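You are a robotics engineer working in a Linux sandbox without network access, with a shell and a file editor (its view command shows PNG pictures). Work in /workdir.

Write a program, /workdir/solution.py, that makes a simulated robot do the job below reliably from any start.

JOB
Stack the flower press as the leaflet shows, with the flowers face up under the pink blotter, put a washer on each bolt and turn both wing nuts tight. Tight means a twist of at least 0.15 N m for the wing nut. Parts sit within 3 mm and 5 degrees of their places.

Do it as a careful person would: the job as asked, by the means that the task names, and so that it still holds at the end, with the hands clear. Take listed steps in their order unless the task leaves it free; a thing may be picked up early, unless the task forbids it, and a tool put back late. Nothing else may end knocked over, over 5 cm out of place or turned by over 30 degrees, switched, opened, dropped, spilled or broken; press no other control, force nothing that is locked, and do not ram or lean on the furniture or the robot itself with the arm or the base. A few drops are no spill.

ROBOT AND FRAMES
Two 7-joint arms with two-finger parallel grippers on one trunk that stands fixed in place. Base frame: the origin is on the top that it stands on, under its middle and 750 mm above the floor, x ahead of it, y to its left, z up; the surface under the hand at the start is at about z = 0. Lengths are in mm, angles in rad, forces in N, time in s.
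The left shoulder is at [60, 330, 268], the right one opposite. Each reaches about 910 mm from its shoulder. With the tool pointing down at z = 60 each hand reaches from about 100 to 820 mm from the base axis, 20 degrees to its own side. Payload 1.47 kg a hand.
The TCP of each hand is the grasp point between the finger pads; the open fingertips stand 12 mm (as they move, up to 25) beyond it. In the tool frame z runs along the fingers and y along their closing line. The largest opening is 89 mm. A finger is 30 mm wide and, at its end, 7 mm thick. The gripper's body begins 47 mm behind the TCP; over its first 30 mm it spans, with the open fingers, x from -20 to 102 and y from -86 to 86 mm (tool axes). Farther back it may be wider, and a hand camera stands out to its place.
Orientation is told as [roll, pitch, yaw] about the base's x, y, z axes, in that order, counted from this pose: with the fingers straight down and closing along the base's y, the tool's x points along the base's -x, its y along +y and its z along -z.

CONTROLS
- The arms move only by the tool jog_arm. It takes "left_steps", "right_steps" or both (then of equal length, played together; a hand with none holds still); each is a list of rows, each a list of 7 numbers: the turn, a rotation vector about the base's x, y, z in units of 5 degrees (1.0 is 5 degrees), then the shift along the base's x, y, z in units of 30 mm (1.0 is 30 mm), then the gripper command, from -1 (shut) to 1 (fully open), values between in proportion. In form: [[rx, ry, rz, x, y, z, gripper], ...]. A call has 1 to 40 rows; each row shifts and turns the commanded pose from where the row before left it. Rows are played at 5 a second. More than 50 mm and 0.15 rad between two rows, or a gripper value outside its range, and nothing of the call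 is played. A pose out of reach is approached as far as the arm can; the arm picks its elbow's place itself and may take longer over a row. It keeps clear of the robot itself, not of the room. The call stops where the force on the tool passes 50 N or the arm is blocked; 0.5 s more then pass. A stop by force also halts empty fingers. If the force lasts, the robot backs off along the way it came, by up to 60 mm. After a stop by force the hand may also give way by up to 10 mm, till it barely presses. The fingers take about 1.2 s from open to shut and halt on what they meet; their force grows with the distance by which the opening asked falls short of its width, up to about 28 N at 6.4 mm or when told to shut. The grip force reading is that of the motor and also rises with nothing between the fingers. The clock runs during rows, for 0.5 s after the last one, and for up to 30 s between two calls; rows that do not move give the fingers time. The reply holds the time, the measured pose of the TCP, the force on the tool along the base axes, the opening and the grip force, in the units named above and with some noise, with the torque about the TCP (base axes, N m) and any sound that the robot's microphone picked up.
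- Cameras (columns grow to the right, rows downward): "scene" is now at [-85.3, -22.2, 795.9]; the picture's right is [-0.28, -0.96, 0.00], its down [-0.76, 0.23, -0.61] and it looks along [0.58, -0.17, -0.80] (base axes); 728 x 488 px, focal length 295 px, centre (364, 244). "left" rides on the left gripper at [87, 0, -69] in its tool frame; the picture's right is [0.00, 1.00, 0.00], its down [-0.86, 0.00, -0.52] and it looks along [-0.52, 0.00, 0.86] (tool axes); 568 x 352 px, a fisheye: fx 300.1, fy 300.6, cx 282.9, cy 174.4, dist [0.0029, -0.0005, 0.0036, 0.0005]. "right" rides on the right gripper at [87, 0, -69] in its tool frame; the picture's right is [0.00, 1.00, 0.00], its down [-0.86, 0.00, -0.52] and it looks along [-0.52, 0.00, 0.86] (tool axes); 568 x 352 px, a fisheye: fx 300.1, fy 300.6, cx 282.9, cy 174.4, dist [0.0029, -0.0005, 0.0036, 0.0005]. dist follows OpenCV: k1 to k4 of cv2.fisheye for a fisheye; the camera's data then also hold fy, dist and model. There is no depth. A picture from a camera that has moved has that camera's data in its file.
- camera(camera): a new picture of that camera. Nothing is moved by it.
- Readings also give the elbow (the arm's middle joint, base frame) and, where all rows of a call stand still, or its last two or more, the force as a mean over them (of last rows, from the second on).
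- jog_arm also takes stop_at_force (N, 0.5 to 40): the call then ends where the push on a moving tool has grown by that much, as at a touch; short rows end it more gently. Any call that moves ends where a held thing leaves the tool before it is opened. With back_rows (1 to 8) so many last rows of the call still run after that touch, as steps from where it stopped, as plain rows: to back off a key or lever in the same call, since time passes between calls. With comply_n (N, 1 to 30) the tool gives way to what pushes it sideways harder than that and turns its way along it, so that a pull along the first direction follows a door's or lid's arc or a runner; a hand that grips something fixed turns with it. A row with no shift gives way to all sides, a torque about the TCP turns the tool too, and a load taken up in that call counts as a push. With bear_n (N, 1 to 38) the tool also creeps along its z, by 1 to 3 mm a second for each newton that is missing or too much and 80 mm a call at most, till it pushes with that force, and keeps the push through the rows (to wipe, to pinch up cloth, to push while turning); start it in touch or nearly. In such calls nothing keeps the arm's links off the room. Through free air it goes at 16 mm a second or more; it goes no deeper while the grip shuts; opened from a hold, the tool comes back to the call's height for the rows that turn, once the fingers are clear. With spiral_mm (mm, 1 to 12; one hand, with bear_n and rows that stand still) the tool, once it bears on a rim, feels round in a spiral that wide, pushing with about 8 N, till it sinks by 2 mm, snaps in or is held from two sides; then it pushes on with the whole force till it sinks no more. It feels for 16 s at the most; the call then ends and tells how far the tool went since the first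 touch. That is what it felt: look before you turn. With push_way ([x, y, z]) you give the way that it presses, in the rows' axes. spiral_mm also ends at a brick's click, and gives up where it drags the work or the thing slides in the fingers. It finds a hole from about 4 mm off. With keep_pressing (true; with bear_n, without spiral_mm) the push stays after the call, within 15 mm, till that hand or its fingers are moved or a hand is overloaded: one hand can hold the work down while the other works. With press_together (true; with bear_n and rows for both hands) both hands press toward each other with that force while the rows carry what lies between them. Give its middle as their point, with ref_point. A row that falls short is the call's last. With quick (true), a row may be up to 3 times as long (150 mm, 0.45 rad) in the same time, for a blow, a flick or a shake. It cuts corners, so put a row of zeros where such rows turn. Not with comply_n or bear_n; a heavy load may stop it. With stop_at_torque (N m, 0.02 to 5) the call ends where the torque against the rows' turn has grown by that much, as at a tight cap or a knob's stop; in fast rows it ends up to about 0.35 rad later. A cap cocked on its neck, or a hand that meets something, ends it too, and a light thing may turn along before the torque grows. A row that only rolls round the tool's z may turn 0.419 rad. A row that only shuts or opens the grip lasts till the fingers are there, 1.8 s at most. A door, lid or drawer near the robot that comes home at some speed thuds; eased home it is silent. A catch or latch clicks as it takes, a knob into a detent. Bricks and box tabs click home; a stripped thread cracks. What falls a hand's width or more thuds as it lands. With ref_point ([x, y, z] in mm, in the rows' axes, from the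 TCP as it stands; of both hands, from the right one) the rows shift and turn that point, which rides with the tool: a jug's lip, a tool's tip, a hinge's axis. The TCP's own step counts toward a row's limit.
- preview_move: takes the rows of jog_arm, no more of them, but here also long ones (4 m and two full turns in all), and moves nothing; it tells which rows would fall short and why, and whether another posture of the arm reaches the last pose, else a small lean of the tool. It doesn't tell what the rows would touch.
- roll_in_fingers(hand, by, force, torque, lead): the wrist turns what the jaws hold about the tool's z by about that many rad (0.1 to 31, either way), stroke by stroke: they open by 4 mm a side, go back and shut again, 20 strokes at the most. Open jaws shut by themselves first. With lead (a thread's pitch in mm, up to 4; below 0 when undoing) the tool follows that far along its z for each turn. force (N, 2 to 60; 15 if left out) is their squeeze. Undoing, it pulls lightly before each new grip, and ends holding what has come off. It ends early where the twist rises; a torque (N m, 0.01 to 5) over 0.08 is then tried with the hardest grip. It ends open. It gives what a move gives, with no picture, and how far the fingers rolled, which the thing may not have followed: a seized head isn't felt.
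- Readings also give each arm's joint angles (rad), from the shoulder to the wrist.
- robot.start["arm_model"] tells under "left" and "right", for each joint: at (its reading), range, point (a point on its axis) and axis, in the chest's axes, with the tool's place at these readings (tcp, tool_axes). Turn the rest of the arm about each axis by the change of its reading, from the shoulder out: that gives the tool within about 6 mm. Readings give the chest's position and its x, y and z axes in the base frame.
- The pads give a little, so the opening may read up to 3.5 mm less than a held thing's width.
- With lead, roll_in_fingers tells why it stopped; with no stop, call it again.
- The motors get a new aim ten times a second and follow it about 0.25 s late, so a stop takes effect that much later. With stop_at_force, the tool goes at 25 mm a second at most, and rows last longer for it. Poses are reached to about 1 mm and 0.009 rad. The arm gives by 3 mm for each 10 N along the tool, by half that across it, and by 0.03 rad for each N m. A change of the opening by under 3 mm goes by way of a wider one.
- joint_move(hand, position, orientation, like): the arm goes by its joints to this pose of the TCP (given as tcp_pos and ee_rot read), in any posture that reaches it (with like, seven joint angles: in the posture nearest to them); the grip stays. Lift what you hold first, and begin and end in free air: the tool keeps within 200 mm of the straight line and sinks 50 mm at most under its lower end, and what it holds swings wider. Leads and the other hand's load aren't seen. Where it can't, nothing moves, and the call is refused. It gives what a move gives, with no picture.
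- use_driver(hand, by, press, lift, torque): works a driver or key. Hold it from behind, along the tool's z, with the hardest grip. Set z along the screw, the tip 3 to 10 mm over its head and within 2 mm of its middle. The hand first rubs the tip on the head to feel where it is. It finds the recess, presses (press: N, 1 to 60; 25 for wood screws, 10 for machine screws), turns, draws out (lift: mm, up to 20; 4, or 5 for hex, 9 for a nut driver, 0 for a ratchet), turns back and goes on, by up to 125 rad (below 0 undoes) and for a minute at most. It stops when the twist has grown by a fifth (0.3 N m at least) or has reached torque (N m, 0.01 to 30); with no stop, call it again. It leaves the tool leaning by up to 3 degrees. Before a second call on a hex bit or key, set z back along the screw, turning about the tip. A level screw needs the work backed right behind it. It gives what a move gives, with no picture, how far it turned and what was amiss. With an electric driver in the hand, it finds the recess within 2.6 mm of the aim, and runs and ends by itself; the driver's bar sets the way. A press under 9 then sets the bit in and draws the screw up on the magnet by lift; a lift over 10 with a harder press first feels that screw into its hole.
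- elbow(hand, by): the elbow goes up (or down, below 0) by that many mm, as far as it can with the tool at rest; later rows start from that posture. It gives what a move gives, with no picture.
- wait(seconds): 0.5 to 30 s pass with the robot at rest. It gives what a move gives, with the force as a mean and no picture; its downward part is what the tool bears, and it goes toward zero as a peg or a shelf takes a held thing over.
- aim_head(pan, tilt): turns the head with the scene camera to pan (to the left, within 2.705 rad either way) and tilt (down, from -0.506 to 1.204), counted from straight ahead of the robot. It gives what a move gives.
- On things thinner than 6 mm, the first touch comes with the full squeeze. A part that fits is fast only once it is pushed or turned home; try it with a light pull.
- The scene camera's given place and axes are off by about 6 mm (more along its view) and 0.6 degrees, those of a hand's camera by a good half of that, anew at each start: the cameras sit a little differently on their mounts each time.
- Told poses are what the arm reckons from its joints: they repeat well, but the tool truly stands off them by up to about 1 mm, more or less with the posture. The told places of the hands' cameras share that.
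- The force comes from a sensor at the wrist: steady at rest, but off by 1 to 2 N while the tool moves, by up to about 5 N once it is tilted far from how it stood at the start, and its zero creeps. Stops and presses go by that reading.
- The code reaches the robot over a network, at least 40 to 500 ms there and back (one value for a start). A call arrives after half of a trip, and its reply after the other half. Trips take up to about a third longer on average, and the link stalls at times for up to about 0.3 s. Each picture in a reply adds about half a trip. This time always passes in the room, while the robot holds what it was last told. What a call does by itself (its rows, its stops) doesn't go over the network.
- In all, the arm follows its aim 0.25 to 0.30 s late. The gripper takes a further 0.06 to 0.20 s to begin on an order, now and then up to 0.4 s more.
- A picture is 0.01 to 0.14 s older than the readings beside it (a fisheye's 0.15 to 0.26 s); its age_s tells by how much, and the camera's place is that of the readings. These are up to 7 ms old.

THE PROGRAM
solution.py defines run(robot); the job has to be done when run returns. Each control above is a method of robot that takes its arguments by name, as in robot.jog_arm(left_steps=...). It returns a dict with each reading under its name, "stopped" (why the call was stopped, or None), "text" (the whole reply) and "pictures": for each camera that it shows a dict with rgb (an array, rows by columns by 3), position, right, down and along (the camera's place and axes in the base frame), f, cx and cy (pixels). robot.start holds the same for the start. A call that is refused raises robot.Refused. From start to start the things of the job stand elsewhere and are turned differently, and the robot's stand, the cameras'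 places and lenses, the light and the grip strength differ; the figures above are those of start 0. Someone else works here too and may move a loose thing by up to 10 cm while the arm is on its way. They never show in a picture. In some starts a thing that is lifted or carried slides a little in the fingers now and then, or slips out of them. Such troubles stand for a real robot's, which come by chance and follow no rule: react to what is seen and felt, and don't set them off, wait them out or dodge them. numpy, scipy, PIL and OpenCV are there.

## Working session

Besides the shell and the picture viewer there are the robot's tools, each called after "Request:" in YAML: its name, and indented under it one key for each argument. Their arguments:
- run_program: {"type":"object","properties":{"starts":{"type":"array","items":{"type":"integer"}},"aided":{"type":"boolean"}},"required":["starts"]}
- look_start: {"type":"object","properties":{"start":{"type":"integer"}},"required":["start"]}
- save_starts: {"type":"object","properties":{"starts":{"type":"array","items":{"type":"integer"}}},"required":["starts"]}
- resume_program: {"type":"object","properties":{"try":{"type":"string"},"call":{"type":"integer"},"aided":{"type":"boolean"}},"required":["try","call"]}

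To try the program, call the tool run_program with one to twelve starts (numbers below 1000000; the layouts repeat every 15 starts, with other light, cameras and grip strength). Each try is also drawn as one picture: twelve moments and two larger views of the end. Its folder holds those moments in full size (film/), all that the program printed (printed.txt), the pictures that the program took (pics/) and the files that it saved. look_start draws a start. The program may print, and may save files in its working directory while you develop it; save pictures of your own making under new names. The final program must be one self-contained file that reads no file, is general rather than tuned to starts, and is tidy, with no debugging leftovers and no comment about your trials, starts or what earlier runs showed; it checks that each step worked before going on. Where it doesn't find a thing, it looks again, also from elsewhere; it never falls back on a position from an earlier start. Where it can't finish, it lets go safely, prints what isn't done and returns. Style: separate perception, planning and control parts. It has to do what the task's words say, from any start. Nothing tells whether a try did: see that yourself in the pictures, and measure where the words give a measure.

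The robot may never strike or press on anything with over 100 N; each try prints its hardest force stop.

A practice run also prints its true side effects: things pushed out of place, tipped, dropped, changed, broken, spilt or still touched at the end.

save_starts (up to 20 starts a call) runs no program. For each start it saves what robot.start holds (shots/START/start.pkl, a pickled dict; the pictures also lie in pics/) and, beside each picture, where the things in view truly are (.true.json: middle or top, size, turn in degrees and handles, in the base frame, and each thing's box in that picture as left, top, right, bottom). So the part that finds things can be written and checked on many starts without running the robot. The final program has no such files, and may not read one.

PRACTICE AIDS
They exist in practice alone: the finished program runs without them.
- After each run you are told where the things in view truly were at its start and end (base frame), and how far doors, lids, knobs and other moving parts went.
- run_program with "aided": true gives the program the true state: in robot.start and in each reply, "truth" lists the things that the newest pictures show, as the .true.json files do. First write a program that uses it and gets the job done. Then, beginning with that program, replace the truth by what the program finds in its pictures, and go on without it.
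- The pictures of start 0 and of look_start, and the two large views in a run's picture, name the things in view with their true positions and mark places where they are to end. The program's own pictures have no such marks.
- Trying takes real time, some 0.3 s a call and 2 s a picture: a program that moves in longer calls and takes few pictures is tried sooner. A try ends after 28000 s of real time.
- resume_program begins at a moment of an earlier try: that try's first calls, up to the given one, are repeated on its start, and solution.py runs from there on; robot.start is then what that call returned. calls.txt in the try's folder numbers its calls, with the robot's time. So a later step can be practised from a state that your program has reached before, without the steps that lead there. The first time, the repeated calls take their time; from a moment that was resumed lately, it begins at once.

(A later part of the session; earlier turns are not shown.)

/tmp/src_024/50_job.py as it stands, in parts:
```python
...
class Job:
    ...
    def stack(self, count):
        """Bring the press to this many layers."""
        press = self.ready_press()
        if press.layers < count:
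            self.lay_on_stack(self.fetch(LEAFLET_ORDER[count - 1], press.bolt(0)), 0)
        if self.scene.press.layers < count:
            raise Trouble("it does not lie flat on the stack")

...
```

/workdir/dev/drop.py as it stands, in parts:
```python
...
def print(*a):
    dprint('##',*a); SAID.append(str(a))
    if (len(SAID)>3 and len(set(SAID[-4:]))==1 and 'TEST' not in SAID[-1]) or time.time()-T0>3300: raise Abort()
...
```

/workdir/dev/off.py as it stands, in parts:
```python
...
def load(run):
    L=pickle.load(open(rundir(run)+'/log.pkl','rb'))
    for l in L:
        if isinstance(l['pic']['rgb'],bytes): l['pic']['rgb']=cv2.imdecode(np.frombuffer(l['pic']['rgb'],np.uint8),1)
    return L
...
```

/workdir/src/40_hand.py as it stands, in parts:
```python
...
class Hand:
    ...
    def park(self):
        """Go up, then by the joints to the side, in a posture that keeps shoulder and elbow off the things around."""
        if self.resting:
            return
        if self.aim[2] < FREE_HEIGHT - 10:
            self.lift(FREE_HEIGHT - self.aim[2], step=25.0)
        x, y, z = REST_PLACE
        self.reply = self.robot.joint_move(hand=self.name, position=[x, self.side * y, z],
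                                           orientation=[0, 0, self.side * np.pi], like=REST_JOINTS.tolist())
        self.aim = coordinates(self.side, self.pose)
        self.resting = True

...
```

Request:
run_program:
  starts: [141,142,143,144,145,146,147,148,149,150,151,152]

```text
start 141: the program ran to its end; ended at 1384 s after 679 calls; force stops 0; side effects: none; picture: runs/024_start141/film.png
truly, at the start (base frame, mm): flower press base middle [393.0, -18.0, 35.0], turned -3.0 degrees; corrugated spacer middle [536.0, -237.0, 18.0], turned 89.0 degrees; flower blotter middle [372.0, 156.0, 18.0], turned 89.0 degrees; plain blotter middle [458.0, 154.0, 18.0], turned 89.0 degrees; corrugated spacer middle [364.0, -234.0, 18.0], turned 89.0 degrees; flower press top middle [450.0, -235.0, 21.0], turned 89.0 degrees; thick washer middle [523.0, -92.0, 17.0], turned 89.0 degrees; thick washer middle [525.0, 8.0, 17.0], turned 89.0 degrees; wing nut middle [548.0, 171.0, 17.0], turned 73.0 degrees; wing nut middle [621.0, 71.0, 9.0], turned 86.0 degrees; press leaflet middle [181.0, 0.0, 133.0], turned 88.0 degrees; pressing board middle [454.0, -41.0, 9.0], turned 89.0 degrees
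truly, at the end (base frame, mm): flower press base middle [427.0, -39.0, 35.0], turned 84.0 degrees; corrugated spacer middle [426.0, -39.0, 36.0], turned 84.0 degrees; flower blotter middle [426.0, -39.0, 28.0], turned 84.0 degrees; plain blotter middle [427.0, -39.0, 32.0], turned 84.0 degrees; corrugated spacer middle [427.0, -40.0, 24.0], turned 84.0 degrees; flower press top middle [427.0, -40.0, 42.0], turned 84.0 degrees; thick washer middle [420.0, -100.0, 49.0], turned 24.0 degrees; thick washer middle [432.0, 23.0, 49.0], turned 43.0 degrees; wing nut middle [433.0, 23.0, 59.0], turned -99.0 degrees; wing nut middle [421.0, -101.0, 59.0], turned -161.0 degrees; pressing board middle [454.0, -41.0, 9.0], turned 89.0 degrees
The left nut sits on its washer and bears 0.46 N m.
The right nut sits on its washer and bears 0.40 N m.
The left nut sits on its washer and bears 0.44 N m.
The press is stacked and tight.

start 142: the program ran to its end; ended at 1629 s after 868 calls; force stops 0; side effects: none; picture: runs/024_start142/film.png
truly, at the start (base frame, mm): flower press base middle [360.0, -115.0, 34.0], turned -4.0 degrees; corrugated spacer middle [536.0, -235.0, 18.0], turned 90.0 degrees; flower blotter middle [364.0, 155.0, 18.0], turned 90.0 degrees; plain blotter middle [450.0, 155.0, 18.0], turned 90.0 degrees; corrugated spacer middle [364.0, -235.0, 18.0], turned 90.0 degrees; flower press top middle [450.0, -235.0, 21.0], turned 90.0 degrees; thick washer middle [520.0, -90.0, 17.0], turned 90.0 degrees; thick washer middle [520.0, 10.0, 17.0], turned 90.0 degrees; wing nut middle [528.0, 70.0, 17.0], turned 73.0 degrees; wing nut middle [560.0, -120.0, 17.0], turned -70.0 degrees; press leaflet middle [175.0, -40.0,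 133.0], turned 90.0 degrees; pressing board middle [450.0, -40.0, 9.0], turned 90.0 degrees
truly, at the end (base frame, mm): flower press base middle [420.0, -44.0, 35.0], turned 88.0 degrees; corrugated spacer middle [420.0, -44.0, 36.0], turned 88.0 degrees; flower blotter middle [420.0, -45.0, 28.0], turned 87.0 degrees; plain blotter middle [419.0, -43.0, 32.0], turned 88.0 degrees; corrugated spacer middle [420.0, -45.0, 24.0], turned 87.0 degrees; flower press top middle [420.0, -44.0, 42.0], turned 87.0 degrees; thick washer middle [417.0, -106.0, 49.0], turned 30.0 degrees; thick washer middle [422.0, 18.0, 49.0], turned 47.0 degrees; wing nut middle [422.0, 17.0, 59.0], turned -91.0 degrees; wing nut middle [417.0, -106.0, 59.0], turned 155.0 degrees; pressing board middle [450.0, -40.0, 9.0], turned 90.0 degrees; press leaflet middle [175.0, -40.0, 133.0], turned 90.0 degrees
Trouble with placing the base: the base slipped out of the fingers.
Trouble with layer 3, the pink blotter: the pink blotter slipped out of the fingers.
Trouble with layer 3, the pink blotter: the fingers missed the pink blotter.
Letting go: the right hand was stopped in row 3 (right hand): the held thing left the tool; the commanded pose is now the measured one.
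Trouble with starting the left nut: the nut has moved.
The left nut sits on its washer and bears 0.34 N m.
The right nut sits on its washer and bears 0.36 N m.
The left nut sits on its washer and bears 0.35 N m.
The press is stacked and tight.

start 143: the program ran to its end; ended at 1404 s after 657 calls; force stops 0; side effects: none; picture: runs/024_start143/film.png
truly, at the start (base frame, mm): flower press base middle [425.0, 122.0, 35.0], turned -168.0 degrees; corrugated spacer middle [544.0, -126.0, 18.0], turned 90.0 degrees; flower blotter middle [373.0, 265.0, 18.0], turned 90.0 degrees; plain blotter middle [459.0, 264.0, 18.0], turned 90.0 degrees; corrugated spacer middle [372.0, -125.0, 18.0], turned 90.0 degrees; flower press top middle [458.0, -126.0, 21.0], turned 90.0 degrees; thick washer middle [528.0, 19.0, 17.0], turned 90.0 degrees; thick washer middle [528.0, 119.0, 17.0], turned 90.0 degrees; wing nut middle [265.0, 345.0, 9.0], turned -117.0 degrees; wing nut middle [516.0, 208.0, 17.0], turned 127.0 degrees; pressing board middle [458.0, 69.0, 9.0], turned 90.0 degrees; press leaflet middle [189.0, 6.0, 133.0], turned 93.0 degrees
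truly, at the end (base frame, mm): flower press base middle [429.0, 72.0, 35.0], turned 87.0 degrees; corrugated spacer middle [429.0, 71.0, 36.0], turned 87.0 degrees; flower blotter middle [429.0, 72.0, 28.0], turned 87.0 degrees; plain blotter middle [429.0, 71.0, 32.0], turned 87.0 degrees; corrugated spacer middle [429.0, 72.0, 24.0], turned 86.0 degrees; flower press top middle [429.0, 72.0, 42.0], turned 87.0 degrees; thick washer middle [426.0, 10.0, 49.0], turned 135.0 degrees; thick washer middle [432.0, 134.0, 49.0], turned 148.0 degrees; wing nut middle [426.0, 10.0, 59.0], turned 100.0 degrees; wing nut middle [432.0, 133.0, 59.0], turned -85.0 degrees; pressing board middle [458.0, 69.0, 9.0], turned 90.0 degrees; press leaflet middle [189.0, 6.0, 133.0], turned 93.0 degrees
The left nut sits on its washer and bears 0.37 N m.
The right nut sits on its washer and bears 0.42 N m.
The left nut sits on its washer and bears 0.36 N m.
The press is stacked and tight.

start 144: the program ran to its end; ended at 1489 s after 745 calls; force stops 0; side effects: none; picture: runs/024_start144/film.png
truly, at the start (base frame, mm): flower press base middle [404.0, 18.0, 35.0], turned 175.0 degrees; corrugated spacer middle [536.0, -135.0, 18.0], turned 90.0 degrees; flower blotter middle [364.0, 255.0, 18.0], turned 90.0 degrees; plain blotter middle [450.0, 255.0, 18.0], turned 90.0 degrees; corrugated spacer middle [364.0, -135.0, 18.0], turned 90.0 degrees; flower press top middle [450.0, -135.0, 21.0], turned 90.0 degrees; thick washer middle [520.0, 10.0, 17.0], turned 90.0 degrees; thick washer middle [520.0, 110.0, 17.0], turned 90.0 degrees; wing nut middle [618.0, 157.0, 9.0], turned 157.0 degrees; wing nut middle [613.0, 363.0, 9.0], turned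 -128.0 degrees; press leaflet middle [189.0, -34.0, 133.0], turned 89.0 degrees; pressing board middle [450.0, 60.0, 9.0], turned 90.0 degrees
truly, at the end (base frame, mm): flower press base middle [417.0, 65.0, 35.0], turned 88.0 degrees; corrugated spacer middle [417.0, 64.0, 36.0], turned 88.0 degrees; flower blotter middle [417.0, 65.0, 28.0], turned 87.0 degrees; plain blotter middle [417.0, 64.0, 32.0], turned 88.0 degrees; corrugated spacer middle [417.0, 65.0, 24.0], turned 88.0 degrees; flower press top middle [417.0, 64.0, 42.0], turned 88.0 degrees; thick washer middle [414.0, 3.0, 49.0], turned 136.0 degrees; thick washer middle [420.0, 127.0, 49.0], turned 57.0 degrees; wing nut middle [420.0, 126.0, 59.0], turned -84.0 degrees; wing nut middle [415.0, 3.0, 59.0], turned 58.0 degrees; pressing board middle [450.0, 60.0, 9.0], turned 90.0 degrees; press leaflet middle [189.0, -34.0, 133.0], turned 89.0 degrees
The left nut sits on its washer and bears 0.34 N m.
The right nut sits on its washer and bears 0.40 N m.
The left nut sits on its washer and bears 0.33 N m.
The press is stacked and tight.

start 145: the program ran to its end; ended at 1291 s after 664 calls; force stops 0; side effects: none; picture: runs/024_start145/film.png
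truly, at the start (base frame, mm): flower press base middle [427.0, 49.0, 35.0], turned 11.0 degrees; corrugated spacer middle [562.0, -107.0, 18.0], turned 92.0 degrees; flower blotter middle [374.0, 276.0, 18.0], turned 92.0 degrees; plain blotter middle [460.0, 279.0, 18.0], turned 92.0 degrees; corrugated spacer middle [390.0, -114.0, 18.0], turned 92.0 degrees; flower press top middle [476.0, -110.0, 21.0], turned 92.0 degrees; thick washer middle [540.0, 37.0, 17.0], turned 92.0 degrees; thick washer middle [536.0, 137.0, 17.0], turned 92.0 degrees; wing nut middle [380.0, 142.0, 17.0], turned -29.0 degrees; wing nut middle [306.0, 44.0, 9.0], turned 73.0 degrees; pressing board middle [468.0, 84.0, 9.0], turned 92.0 degrees; press leaflet middle [173.0, 23.0, 133.0], turned 92.0 degrees
truly, at the end (base frame, mm): flower press base middle [452.0, 82.0, 35.0], turned -89.0 degrees; corrugated spacer middle [452.0, 83.0, 36.0], turned 91.0 degrees; flower blotter middle [452.0, 81.0, 28.0], turned 91.0 degrees; plain blotter middle [452.0, 83.0, 32.0], turned 91.0 degrees; corrugated spacer middle [452.0, 81.0, 24.0], turned 91.0 degrees; flower press top middle [452.0, 82.0, 42.0], turned 91.0 degrees; thick washer middle [453.0, 20.0, 49.0], turned 144.0 degrees; thick washer middle [451.0, 144.0, 49.0], turned 68.0 degrees; wing nut middle [451.0, 144.0, 59.0], turned -85.0 degrees; wing nut middle [453.0, 20.0, 59.0], turned -136.0 degrees; pressing board middle [468.0, 85.0, 9.0], turned 92.0 degrees; press leaflet middle [173.0, 23.0, 133.0], turned 92.0 degrees
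Trouble with starting the left nut: the nut has moved.
The left nut sits on its washer and bears 0.34 N m.
The right nut sits on its washer and bears 0.34 N m.
The left nut sits on its washer and bears 0.37 N m.
The press is stacked and tight.

start 146: the program ran to its end; ended at 1583 s after 652 calls; force stops 0; side effects: none; picture: runs/024_start146/film.png
truly, at the start (base frame, mm): flower press base middle [485.0, -90.0, 35.0], turned -80.0 degrees; corrugated spacer middle [570.0, -251.0, 18.0], turned 95.0 degrees; flower blotter middle [366.0, 124.0, 18.0], turned 95.0 degrees; plain blotter middle [452.0, 131.0, 18.0], turned 95.0 degrees; corrugated spacer middle [398.0, -265.0, 18.0], turned 95.0 degrees; flower press top middle [484.0, -258.0, 21.0], turned 95.0 degrees; thick washer middle [542.0, -107.0, 17.0], turned 95.0 degrees; thick washer middle [533.0, -8.0, 17.0], turned 95.0 degrees; wing nut middle [583.0, 31.0, 17.0], turned 175.0 degrees; wing nut middle [513.0, 221.0, 17.0], turned 163.0 degrees; press leaflet middle [182.0, -42.0, 133.0], turned 95.0 degrees; pressing board middle [468.0, -63.0, 9.0], turned 95.0 degrees
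truly, at the end (base frame, mm): flower press base middle [439.0, -67.0, 35.0], turned -90.0 degrees; corrugated spacer middle [439.0, -67.0, 36.0], turned 89.0 degrees; flower blotter middle [439.0, -67.0, 28.0], turned 89.0 degrees; plain blotter middle [439.0, -67.0, 32.0], turned 89.0 degrees; corrugated spacer middle [438.0, -67.0, 24.0], turned 89.0 degrees; flower press top middle [439.0, -66.0, 42.0], turned 90.0 degrees; thick washer middle [438.0, -130.0, 49.0], turned 122.0 degrees; thick washer middle [439.0, -5.0, 49.0], turned 134.0 degrees; wing nut middle [439.0, -5.0, 59.0], turned 44.0 degrees; wing nut middle [438.0, -129.0, 59.0], turned 170.0 degrees; pressing board middle [468.0, -63.0, 9.0], turned 95.0 degrees; press leaflet middle [182.0, -42.0, 133.0], turned 95.0 degrees
The left nut sits on its washer and bears 0.39 N m.
The right nut sits on its washer and bears 0.41 N m.
The left nut sits on its washer and bears 0.34 N m.
The press is stacked and tight.

start 147: the program ran to its end; ended at 1229 s after 643 calls; force stops 0; side effects: none; picture: runs/024_start147/film.png
truly, at the start (base frame, mm): flower press base middle [414.0, 131.0, 35.0], turned 52.0 degrees; corrugated spacer middle [566.0, -87.0, 18.0], turned 94.0 degrees; flower blotter middle [370.0, 291.0, 18.0], turned 94.0 degrees; plain blotter middle [456.0, 297.0, 18.0], turned 94.0 degrees; corrugated spacer middle [394.0, -98.0, 18.0], turned 94.0 degrees; flower press top middle [480.0, -93.0, 21.0], turned 94.0 degrees; thick washer middle [541.0, 57.0, 17.0], turned 94.0 degrees; thick washer middle [535.0, 156.0, 17.0], turned 94.0 degrees; wing nut middle [496.0, 15.0, 17.0], turned 82.0 degrees; wing nut middle [565.0, 268.0, 17.0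], turned 57.0 degrees; press leaflet middle [179.0, -1.0, 133.0], turned 93.0 degrees; pressing board middle [468.0, 102.0, 9.0], turned 94.0 degrees
truly, at the end (base frame, mm): flower press base middle [420.0, 98.0, 35.0], turned -89.0 degrees; corrugated spacer middle [420.0, 98.0, 36.0], turned 91.0 degrees; flower blotter middle [421.0, 98.0, 28.0], turned 91.0 degrees; plain blotter middle [419.0, 98.0, 32.0], turned 91.0 degrees; corrugated spacer middle [420.0, 97.0, 24.0], turned 91.0 degrees; flower press top middle [420.0, 99.0, 42.0], turned 91.0 degrees; thick washer middle [422.0, 37.0, 49.0], turned 144.0 degrees; thick washer middle [418.0, 161.0, 49.0], turned 68.0 degrees; wing nut middle [418.0, 160.0, 59.0], turned -84.0 degrees; wing nut middle [422.0, 36.0, 59.0], turned -162.0 degrees; pressing board middle [468.0, 102.0, 9.0], turned 94.0 degrees
The left nut sits on its washer and bears 0.35 N m.
The right nut sits on its washer and bears 0.37 N m.
The left nut sits on its washer and bears 0.35 N m.
The press is stacked and tight.

start 148: the program ran to its end; ended at 1351 s after 710 calls; force stops 0; side effects: none; picture: runs/024_start148/film.png
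truly, at the start (base frame, mm): flower press base middle [415.0, 10.0, 35.0], turned 90.0 degrees; corrugated spacer middle [536.0, -185.0, 18.0], turned 90.0 degrees; flower blotter middle [364.0, 205.0, 18.0], turned 90.0 degrees; plain blotter middle [450.0, 205.0, 18.0], turned 90.0 degrees; corrugated spacer middle [364.0, -185.0, 18.0], turned 90.0 degrees; flower press top middle [450.0, -185.0, 21.0], turned 90.0 degrees; thick washer middle [520.0, -40.0, 17.0], turned 90.0 degrees; thick washer middle [520.0, 60.0, 17.0], turned 90.0 degrees; wing nut middle [317.0, 17.0, 12.0], turned -155.0 degrees; wing nut middle [474.0, 60.0, 17.0], turned -133.0 degrees; pressing board middle [450.0, 10.0, 9.0], turned 90.0 degrees; press leaflet middle [178.0, -7.0, 133.0], turned 89.0 degrees
truly, at the end (base frame, mm): flower press base middle [418.0, 9.0, 35.0], turned 89.0 degrees; corrugated spacer middle [418.0, 9.0, 36.0], turned 89.0 degrees; flower blotter middle [418.0, 9.0, 28.0], turned 89.0 degrees; plain blotter middle [418.0, 10.0, 32.0], turned 88.0 degrees; corrugated spacer middle [418.0, 10.0, 24.0], turned 88.0 degrees; flower press top middle [418.0, 10.0, 42.0], turned 89.0 degrees; thick washer middle [417.0, -52.0, 49.0], turned 129.0 degrees; thick washer middle [419.0, 71.0, 49.0], turned 141.0 degrees; wing nut middle [417.0, -53.0, 59.0], turned -6.0 degrees; wing nut middle [420.0, 71.0, 59.0], turned 122.0 degrees; pressing board middle [450.0, 10.0, 9.0], turned 90.0 degrees
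The left nut sits on its washer and bears 0.36 N m.
The right nut sits on its washer and bears 0.34 N m.
The left nut sits on its washer and bears 0.33 N m.
The press is stacked and tight.

start 149: the program ran to its end; ended at 1222 s after 634 calls; force stops 0; side effects: none; picture: runs/024_start149/film.png
truly, at the start (base frame, mm): flower press base middle [385.0, -104.0, 35.0], turned 100.0 degrees; corrugated spacer middle [537.0, -287.0, 18.0], turned 90.0 degrees; flower blotter middle [363.0, 102.0, 18.0], turned 90.0 degrees; plain blotter middle [449.0, 103.0, 18.0], turned 90.0 degrees; corrugated spacer middle [365.0, -288.0, 18.0], turned 90.0 degrees; flower press top middle [451.0, -287.0, 21.0], turned 90.0 degrees; thick washer middle [521.0, -142.0, 17.0], turned 90.0 degrees; thick washer middle [520.0, -42.0, 17.0], turned 90.0 degrees; wing nut middle [611.0, 34.0, 9.0], turned 18.0 degrees; wing nut middle [488.0, 237.0, 9.0], turned 105.0 degrees; press leaflet middle [204.0, -47.0, 133.0], turned 92.0 degrees; pressing board middle [450.0, -92.0, 9.0], turned 90.0 degrees
truly, at the end (base frame, mm): flower press base middle [385.0, -107.0, 35.0], turned 94.0 degrees; corrugated spacer middle [386.0, -107.0, 36.0], turned 94.0 degrees; flower blotter middle [385.0, -107.0, 28.0], turned 94.0 degrees; plain blotter middle [385.0, -107.0, 32.0], turned 94.0 degrees; corrugated spacer middle [386.0, -107.0, 24.0], turned 94.0 degrees; flower press top middle [385.0, -107.0, 42.0], turned 94.0 degrees; thick washer middle [389.0, -169.0, 49.0], turned 21.0 degrees; thick washer middle [382.0, -45.0, 49.0], turned 37.0 degrees; wing nut middle [381.0, -45.0, 59.0], turned -90.0 degrees; wing nut middle [389.0, -169.0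, 59.0], turned -152.0 degrees; pressing board middle [450.0, -92.0, 9.0], turned 90.0 degrees; press leaflet middle [204.0, -47.0, 133.0], turned 92.0 degrees
The left nut sits on its washer and bears 0.34 N m.
The right nut sits on its washer and bears 0.39 N m.
The left nut sits on its washer and bears 0.35 N m.
The press is stacked and tight.

start 150: the program ran to its end; ended at 1495 s after 635 calls; force stops 0; side effects: none; picture: runs/024_start150/film.png
truly, at the start (base frame, mm): flower press base middle [344.0, 52.0, 35.0], turned -76.0 degrees; corrugated spacer middle [534.0, -170.0, 18.0], turned 89.0 degrees; flower blotter middle [367.0, 222.0, 18.0], turned 89.0 degrees; plain blotter middle [453.0, 221.0, 18.0], turned 89.0 degrees; corrugated spacer middle [362.0, -168.0, 18.0], turned 89.0 degrees; flower press top middle [448.0, -169.0, 21.0], turned 89.0 degrees; thick washer middle [520.0, -25.0, 17.0], turned 89.0 degrees; thick washer middle [521.0, 75.0, 17.0], turned 89.0 degrees; wing nut middle [554.0, 236.0, 17.0], turned -30.0 degrees; wing nut middle [630.0, 97.0, 9.0], turned 175.0 degrees; press leaflet middle [175.0, 60.0, 133.0], turned 90.0 degrees; pressing board middle [450.0, 26.0, 9.0], turned 89.0 degrees
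truly, at the end (base frame, mm): flower press base middle [421.0, 24.0, 35.0], turned -96.0 degrees; corrugated spacer middle [422.0, 24.0, 36.0], turned 83.0 degrees; flower blotter middle [421.0, 25.0, 28.0], turned 84.0 degrees; plain blotter middle [422.0, 25.0, 32.0], turned 84.0 degrees; corrugated spacer middle [421.0, 24.0, 24.0], turned 83.0 degrees; flower press top middle [421.0, 25.0, 42.0], turned 83.0 degrees; thick washer middle [415.0, -37.0, 49.0], turned 32.0 degrees; thick washer middle [429.0, 86.0, 49.0], turned 140.0 degrees; wing nut middle [428.0, 86.0, 59.0], turned 93.0 degrees; wing nut middle [414.0, -37.0, 59.0], turned 46.0 degrees; press leaflet middle [175.0, 60.0, 133.0], turned 90.0 degrees; pressing board middle [451.0, 26.0, 9.0], turned 89.0 degrees
The left nut sits on its washer and bears 0.35 N m.
The right nut sits on its washer and bears 0.45 N m.
The left nut sits on its washer and bears 0.37 N m.
The press is stacked and tight.

start 151: the program ran to its end; ended at 1284 s after 666 calls; force stops 0; side effects: none; picture: runs/024_start151/film.png
truly, at the start (base frame, mm): flower press base middle [384.0, 58.0, 35.0], turned -150.0 degrees; corrugated spacer middle [536.0, -135.0, 18.0], turned 90.0 degrees; flower blotter middle [364.0, 255.0, 18.0], turned 90.0 degrees; plain blotter middle [450.0, 255.0, 18.0], turned 90.0 degrees; corrugated spacer middle [364.0, -135.0, 18.0], turned 90.0 degrees; flower press top middle [450.0, -135.0, 21.0], turned 90.0 degrees; thick washer middle [520.0, 10.0, 17.0], turned 90.0 degrees; thick washer middle [520.0, 110.0, 17.0], turned 90.0 degrees; wing nut middle [610.0, 34.0, 9.0], turned 139.0 degrees; wing nut middle [297.0, 242.0, 9.0], turned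 -71.0 degrees; pressing board middle [450.0, 60.0, 9.0], turned 90.0 degrees; press leaflet middle [181.0, -7.0, 133.0], turned 93.0 degrees
truly, at the end (base frame, mm): flower press base middle [421.0, 64.0, 35.0], turned 86.0 degrees; corrugated spacer middle [421.0, 64.0, 36.0], turned 86.0 degrees; flower blotter middle [421.0, 64.0, 28.0], turned 86.0 degrees; plain blotter middle [421.0, 64.0, 32.0], turned 86.0 degrees; corrugated spacer middle [421.0, 64.0, 24.0], turned 85.0 degrees; flower press top middle [421.0, 64.0, 42.0], turned 86.0 degrees; thick washer middle [417.0, 2.0, 49.0], turned 45.0 degrees; thick washer middle [425.0, 126.0, 49.0], turned 56.0 degrees; wing nut middle [417.0, 2.0, 59.0], turned -161.0 degrees; wing nut middle [425.0, 126.0, 59.0], turned 66.0 degrees; pressing board middle [450.0, 60.0, 9.0], turned 90.0 degrees
The left nut sits on its washer and bears 0.35 N m.
The right nut sits on its washer and bears 0.42 N m.
The left nut sits on its washer and bears 0.38 N m.
The press is stacked and tight.

start 152: the program ran to its end; ended at 1556 s after 773 calls; force stops 0; side effects: none; picture: runs/024_start152/film.png
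truly, at the start (base frame, mm): flower press base middle [412.0, -13.0, 35.0], turned 20.0 degrees; corrugated spacer middle [564.0, -231.0, 18.0], turned 93.0 degrees; flower blotter middle [369.0, 148.0, 18.0], turned 93.0 degrees; plain blotter middle [455.0, 153.0, 18.0], turned 93.0 degrees; corrugated spacer middle [392.0, -241.0, 18.0], turned 93.0 degrees; flower press top middle [478.0, -236.0, 21.0], turned 93.0 degrees; thick washer middle [539.0, -87.0, 17.0], turned 93.0 degrees; thick washer middle [533.0, 13.0, 17.0], turned 93.0 degrees; wing nut middle [552.0, -48.0, 17.0], turned 35.0 degrees; wing nut middle [592.0, 111.0, 10.0], turned -151.0 degrees; press leaflet middle [188.0, -28.0, 133.0], turned 89.0 degrees; pressing board middle [466.0, -42.0, 9.0], turned 93.0 degrees
truly, at the end (base frame, mm): flower press base middle [434.0, -45.0, 35.0], turned 93.0 degrees; corrugated spacer middle [433.0, -45.0, 36.0], turned 93.0 degrees; flower blotter middle [433.0, -45.0, 28.0], turned 92.0 degrees; plain blotter middle [433.0, -45.0, 32.0], turned 92.0 degrees; corrugated spacer middle [434.0, -45.0, 24.0], turned 92.0 degrees; flower press top middle [434.0, -45.0, 42.0], turned 92.0 degrees; thick washer middle [436.0, -108.0, 49.0], turned 46.0 degrees; thick washer middle [430.0, 17.0, 49.0], turned 65.0 degrees; wing nut middle [431.0, 17.0, 59.0], turned 84.0 degrees; wing nut middle [436.0, -107.0, 59.0], turned 130.0 degrees; pressing board middle [466.0, -42.0, 9.0], turned 93.0 degrees; press leaflet middle [188.0, -28.0, 133.0], turned 89.0 degrees
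Trouble with placing the base: the base slipped out of the fingers.
Trouble with starting the left nut: the nut slipped out of the fingers.
The left nut sits on its washer and bears 0.39 N m.
The right nut sits on its washer and bears 0.35 N m.
The left nut sits on its washer and bears 0.37 N m.
The press is stacked and tight.
```

View /workdir/runs/024_start142/film.png

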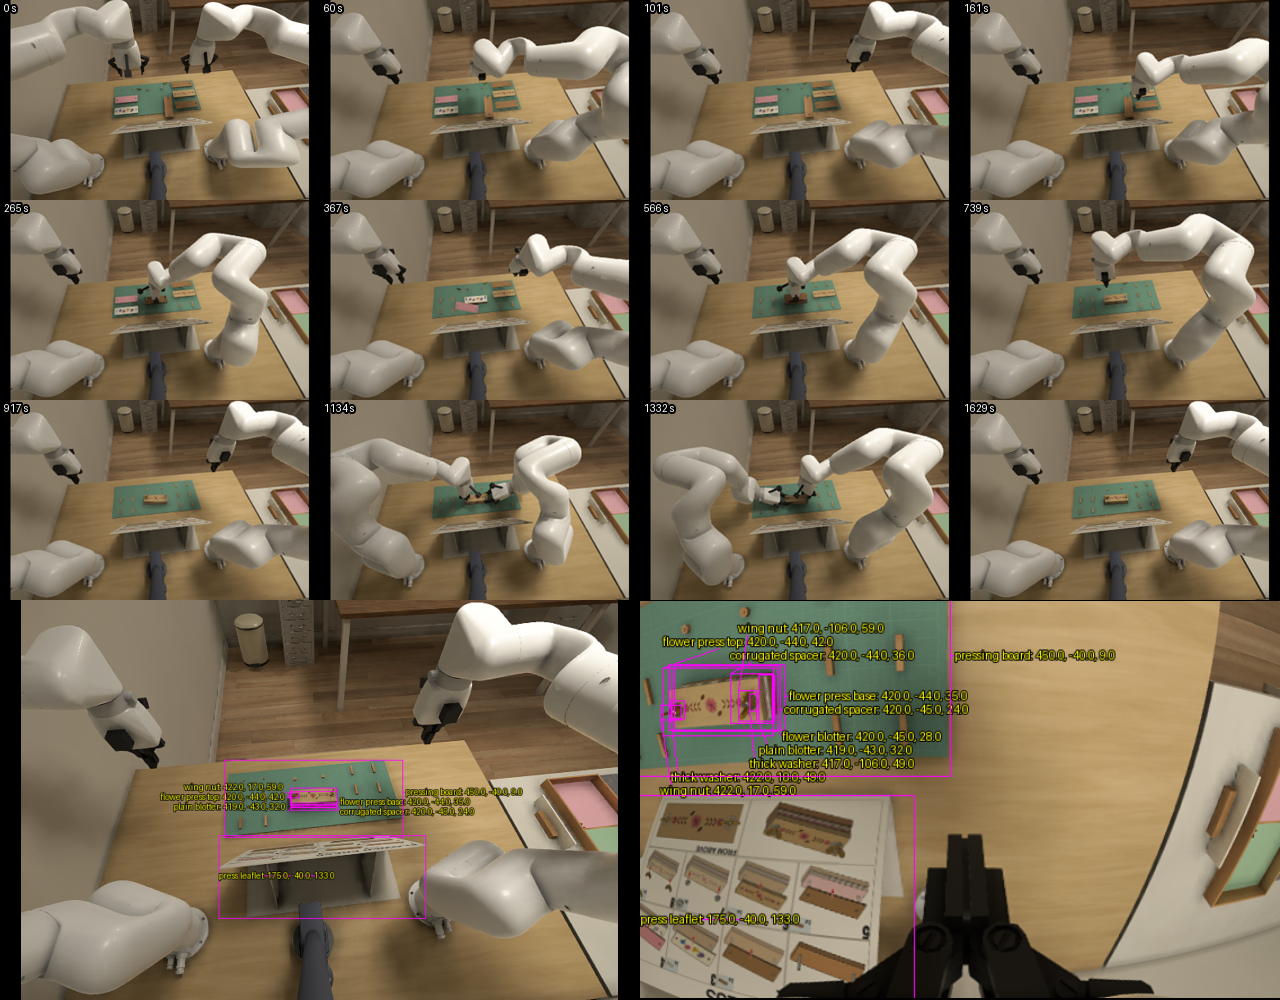

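```bash
cd /workdir && ls runs/024_start142 runs/024_start142/film && cat runs/024_start142/printed.txt && grep -n -i "stop\|left the tool\|thud" runs/024_start142/calls.txt | head -20; head -5 runs/024_start142/calls.txt
```

```text
runs/024_start142:
calls.txt
film
film.png
pics
printed.txt
solution.py

runs/024_start142/film:
00_0s.png
01_60s.png
02_101s.png
03_161s.png
04_265s.png
05_367s.png
06_566s.png
07_739s.png
08_917s.png
09_1134s.png
10_1332s.png
11_1629s.png
Trouble with placing the base: the base slipped out of the fingers.
Trouble with layer 3, the pink blotter: the pink blotter slipped out of the fingers.
Trouble with layer 3, the pink blotter: the fingers missed the pink blotter.
Letting go: the right hand was stopped in row 3 (right hand): the held thing left the tool; the commanded pose is now the measured one.
Trouble with starting the left nut: the nut has moved.
The left nut sits on its washer and bears 0.34 N m.
The right nut sits on its washer and bears 0.36 N m.
The left nut sits on its washer and bears 0.35 N m.
The press is stacked and tight.
1 3.7 s joint_move
2 7.5 s joint_move
3 9.1 s jog_arm
4 9.2 s camera
5 11.6 s jog_arm
```

```bash
cd /workdir && ls runs/024_start141/pics | head -20; ls runs/024_start141/pics | wc -l; cmp solution.py runs/024_start141/solution.py && echo same; python - <<'E'
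import ast,re,collections
src=open('solution.py').read()
t=ast.parse(src)
names=collections.Counter(re.findall(r'[A-Za-z_][A-Za-z_0-9]*',src))
for n in ast.walk(t):
    if isinstance(n,(ast.FunctionDef,ast.ClassDef)) and names[n.name]<2 and not n.name.startswith('__'): print('unused def',n.name)
    if isinstance(n,ast.Name) and isinstance(n.ctx,ast.Store) and names[n.id]<2: print('unused name',n.id,n.lineno)
    if isinstance(n,(ast.Import,ast.ImportFrom)):
        for a in n.names:
            if names[(a.asname or a.name)]<2: print('unused import',a.name)
print([ (i+1,l.strip()) for i,l in enumerate(src.splitlines()) if '#' in l and '====' not in l][:80])
print([ (i+1,l.strip()) for i,l in enumerate(src.splitlines()) if 'print(' in l])
E
```

```text
000_left.json
000_left.png
000_right.json
000_right.png
000_scene.json
000_scene.png
005_right.json
005_right.png
007_right.json
007_right.png
011_left.json
011_left.png
013_left.json
013_left.png
017_left.json
017_left.png
020_left.json
020_left.png
023_left.json
023_left.png
290
same
[(18, '# The kit'), (64, '# Geometry'), (194, '# Perception: cameras and edge fitting'), (536, '# Perception: finding the things'), (1152, '# Planning'), (1600, '# Control: one arm with its gripper and camera'), (1751, '# Control: the job'), (1773, '# ---- Getting about ----'), (1800, '# ---- Looking ----'), (1884, '# ---- Picking up and putting down ----'), (1999, '# ---- Building the press ----'), (2095, '# ---- Tightening ----'), (2183, '# ---- The whole ----')]
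[(2176, 'print(f"The {SIDE_NAMES[end]} nut sits on its washer and bears {twist:.2f} N m.")'), (2196, 'print(f"Letting go: {trouble}.")'), (2234, 'print(f"Trouble with {name}: {trouble}.")'), (2244, 'print(f"The hands are not at rest: {trouble}.")'), (2245, 'print("Not done: " + "; ".join(name for name, _ in steps) + "." if steps else "The press is stacked and tight.")')]
```

View /workdir/start0/pics/000_scene.png

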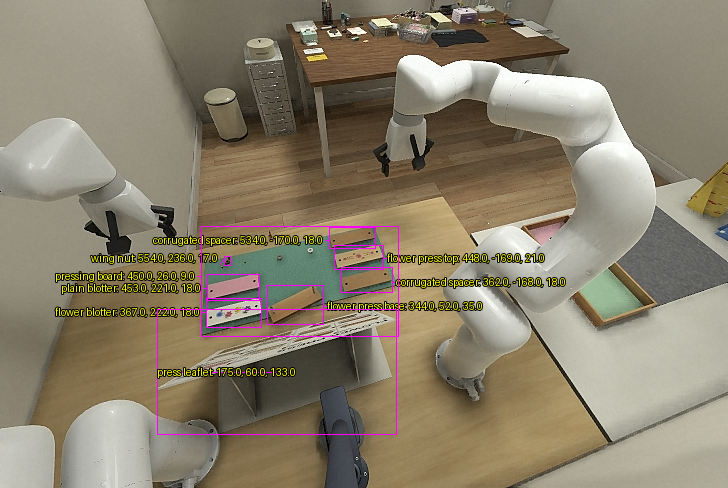

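```bash
cd /workdir && cat runs/024_start141/pics/005_right.json; echo; cat > /tmp/mont.py <<'E'
import json,glob,numpy as np,cv2
ends={141:(427,-39,84),142:(420,-44,88),143:(429,72,87),144:(417,65,88),145:(452,82,91),146:(439,-67,90),147:(420,98,91),148:(418,9,89),149:(385,-107,94),150:(421,24,84),151:(421,64,86),152:(434,-45,93)}
def warp(f,x,y,yaw,z,hx=95,hy=36,s=2):
    j=json.load(open(f[:-4]+'.json')); im=cv2.imread(f)
    u,v=np.meshgrid(np.arange(-hx,hx,1/s),np.arange(-hy,hy,1/s))
    a=np.radians(yaw); P=np.stack([x+u*np.cos(a)+v*np.sin(a),y+u*np.sin(a)-v*np.cos(a),np.full(u.shape,z)],-1)
    d=P-np.array(j['position']); c=np.stack([d@np.array(j[k]) for k in('right','down','along')],-1)
    r=np.hypot(c[...,0],c[...,1]); th=np.arctan2(r,c[...,2]); k=j['dist']
    td=th*(1+k[0]*th**2+k[1]*th**4+k[2]*th**6+k[3]*th**8)
    px=(j['cx']+j['f']*td*c[...,0]/r).astype('f4'); py=(j['cy']+j.get('fy',j['f'])*td*c[...,1]/r).astype('f4')
    ok=((px>0)&(px<im.shape[1])&(py>0)&(py<im.shape[0])).mean()
    return cv2.remap(im,px,py,cv2.INTER_LINEAR),ok,np.linalg.norm(d.mean((0,1)))
rows=[]
for s,(x,y,yaw) in ends.items():
    fs=[f for f in sorted(glob.glob(f'runs/024_start{s}/pics/*.png')) if 'scene' not in f]
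    best=[]
    for f in fs:
        w,ok,dist=warp(f,x,y,yaw,30)
        if ok>0.98 and dist<330:
            h=cv2.cvtColor(w[30:-30,60:-60],cv2.COLOR_BGR2HSV)
            best.append((((h[...,1]<70)&(h[...,2]>130)).mean(),f,w))
    b=max(best,key=lambda t:t[0])
    last=warp(best[-1][1],x,y,yaw,50)[0]
    t=np.hstack([b[2],last]); cv2.putText(t,str(s),(4,16),0,0.6,(0,255,255),2); rows.append(t)
cv2.imwrite('/tmp/mont024.png',np.hstack([np.vstack(rows[:6]),np.vstack(rows[6:])]))
E
python /tmp/mont.py
```

```text
{"position": [488.9, -270.2, 330.9], "right": [-0.0023, -1.0, -0.0002], "down": [-0.9884, 0.0022, 0.1521], "along": [-0.1521, 0.0006, -0.9884], "f": 300.1, "cx": 282.9, "cy": 174.4, "fy": 300.6, "dist": [0.0029, -0.0005, 0.0036, 0.0005], "model": "fisheye", "age_s": 0.185}
```

View /tmp/mont024.png

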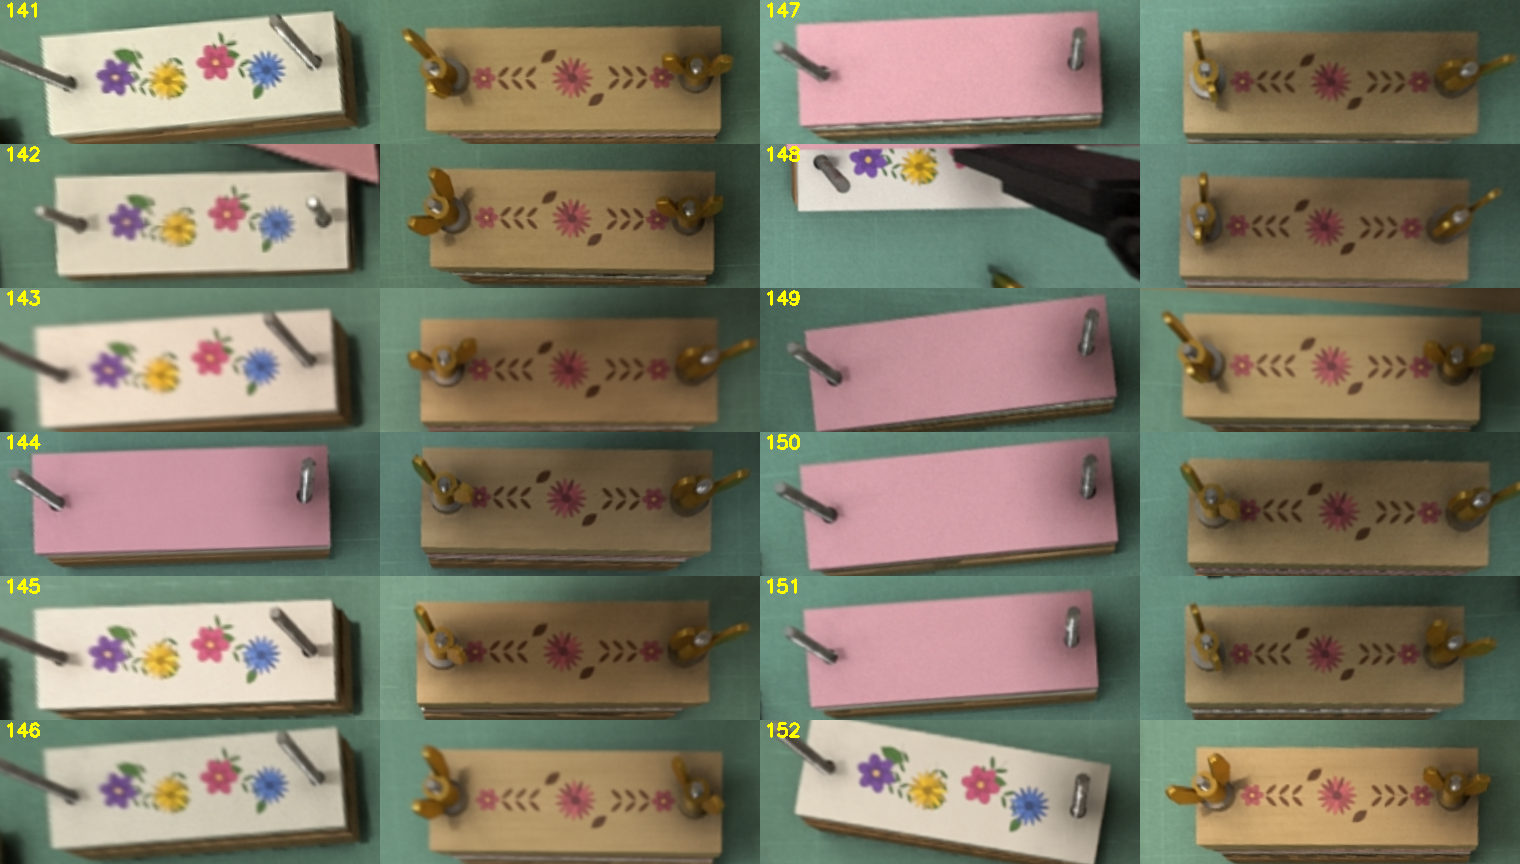

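```bash
cd /workdir && sed -i 's/best.append((((h\[...,1\]<70)&(h\[...,2\]>130)).mean(),f,w))/best.append((((h[...,0]>100)\&(h[...,0]<140)\&(h[...,1]>80)\&(h[...,2]>80)).mean(),f,w))/; s/t=np.hstack(\[b\[2\],last\])/t=b[2].copy()/; s/np.hstack(\[np.vstack(rows\[:6\]),np.vstack(rows\[6:\])\])/np.hstack([np.vstack(rows[i:i+4]) for i in (0,4,8)])/' /tmp/mont.py && python /tmp/mont.py
```

```text
(no output)
```

View /tmp/mont024.png

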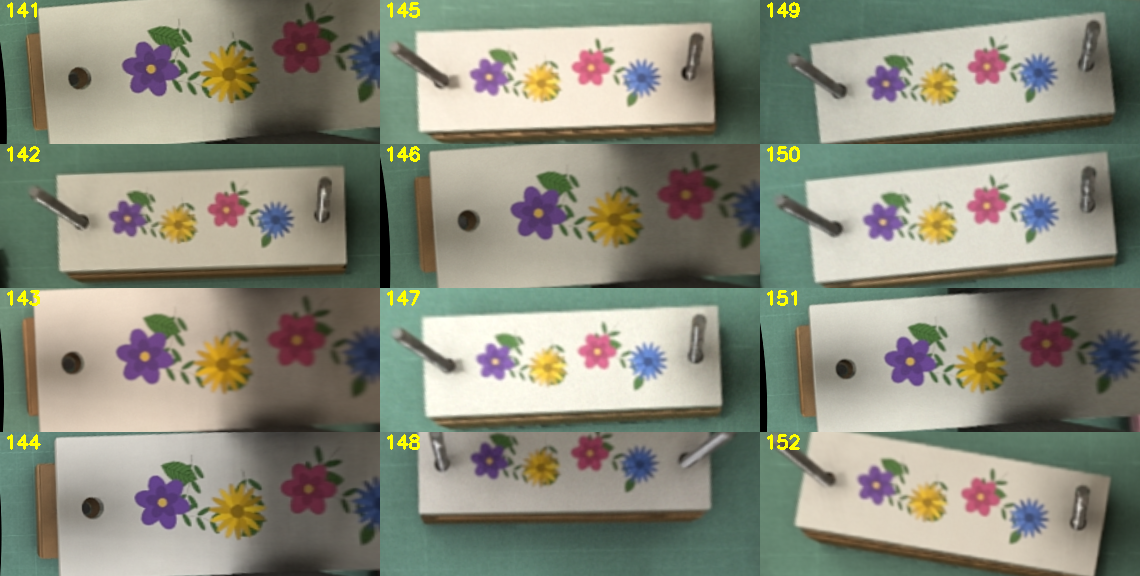

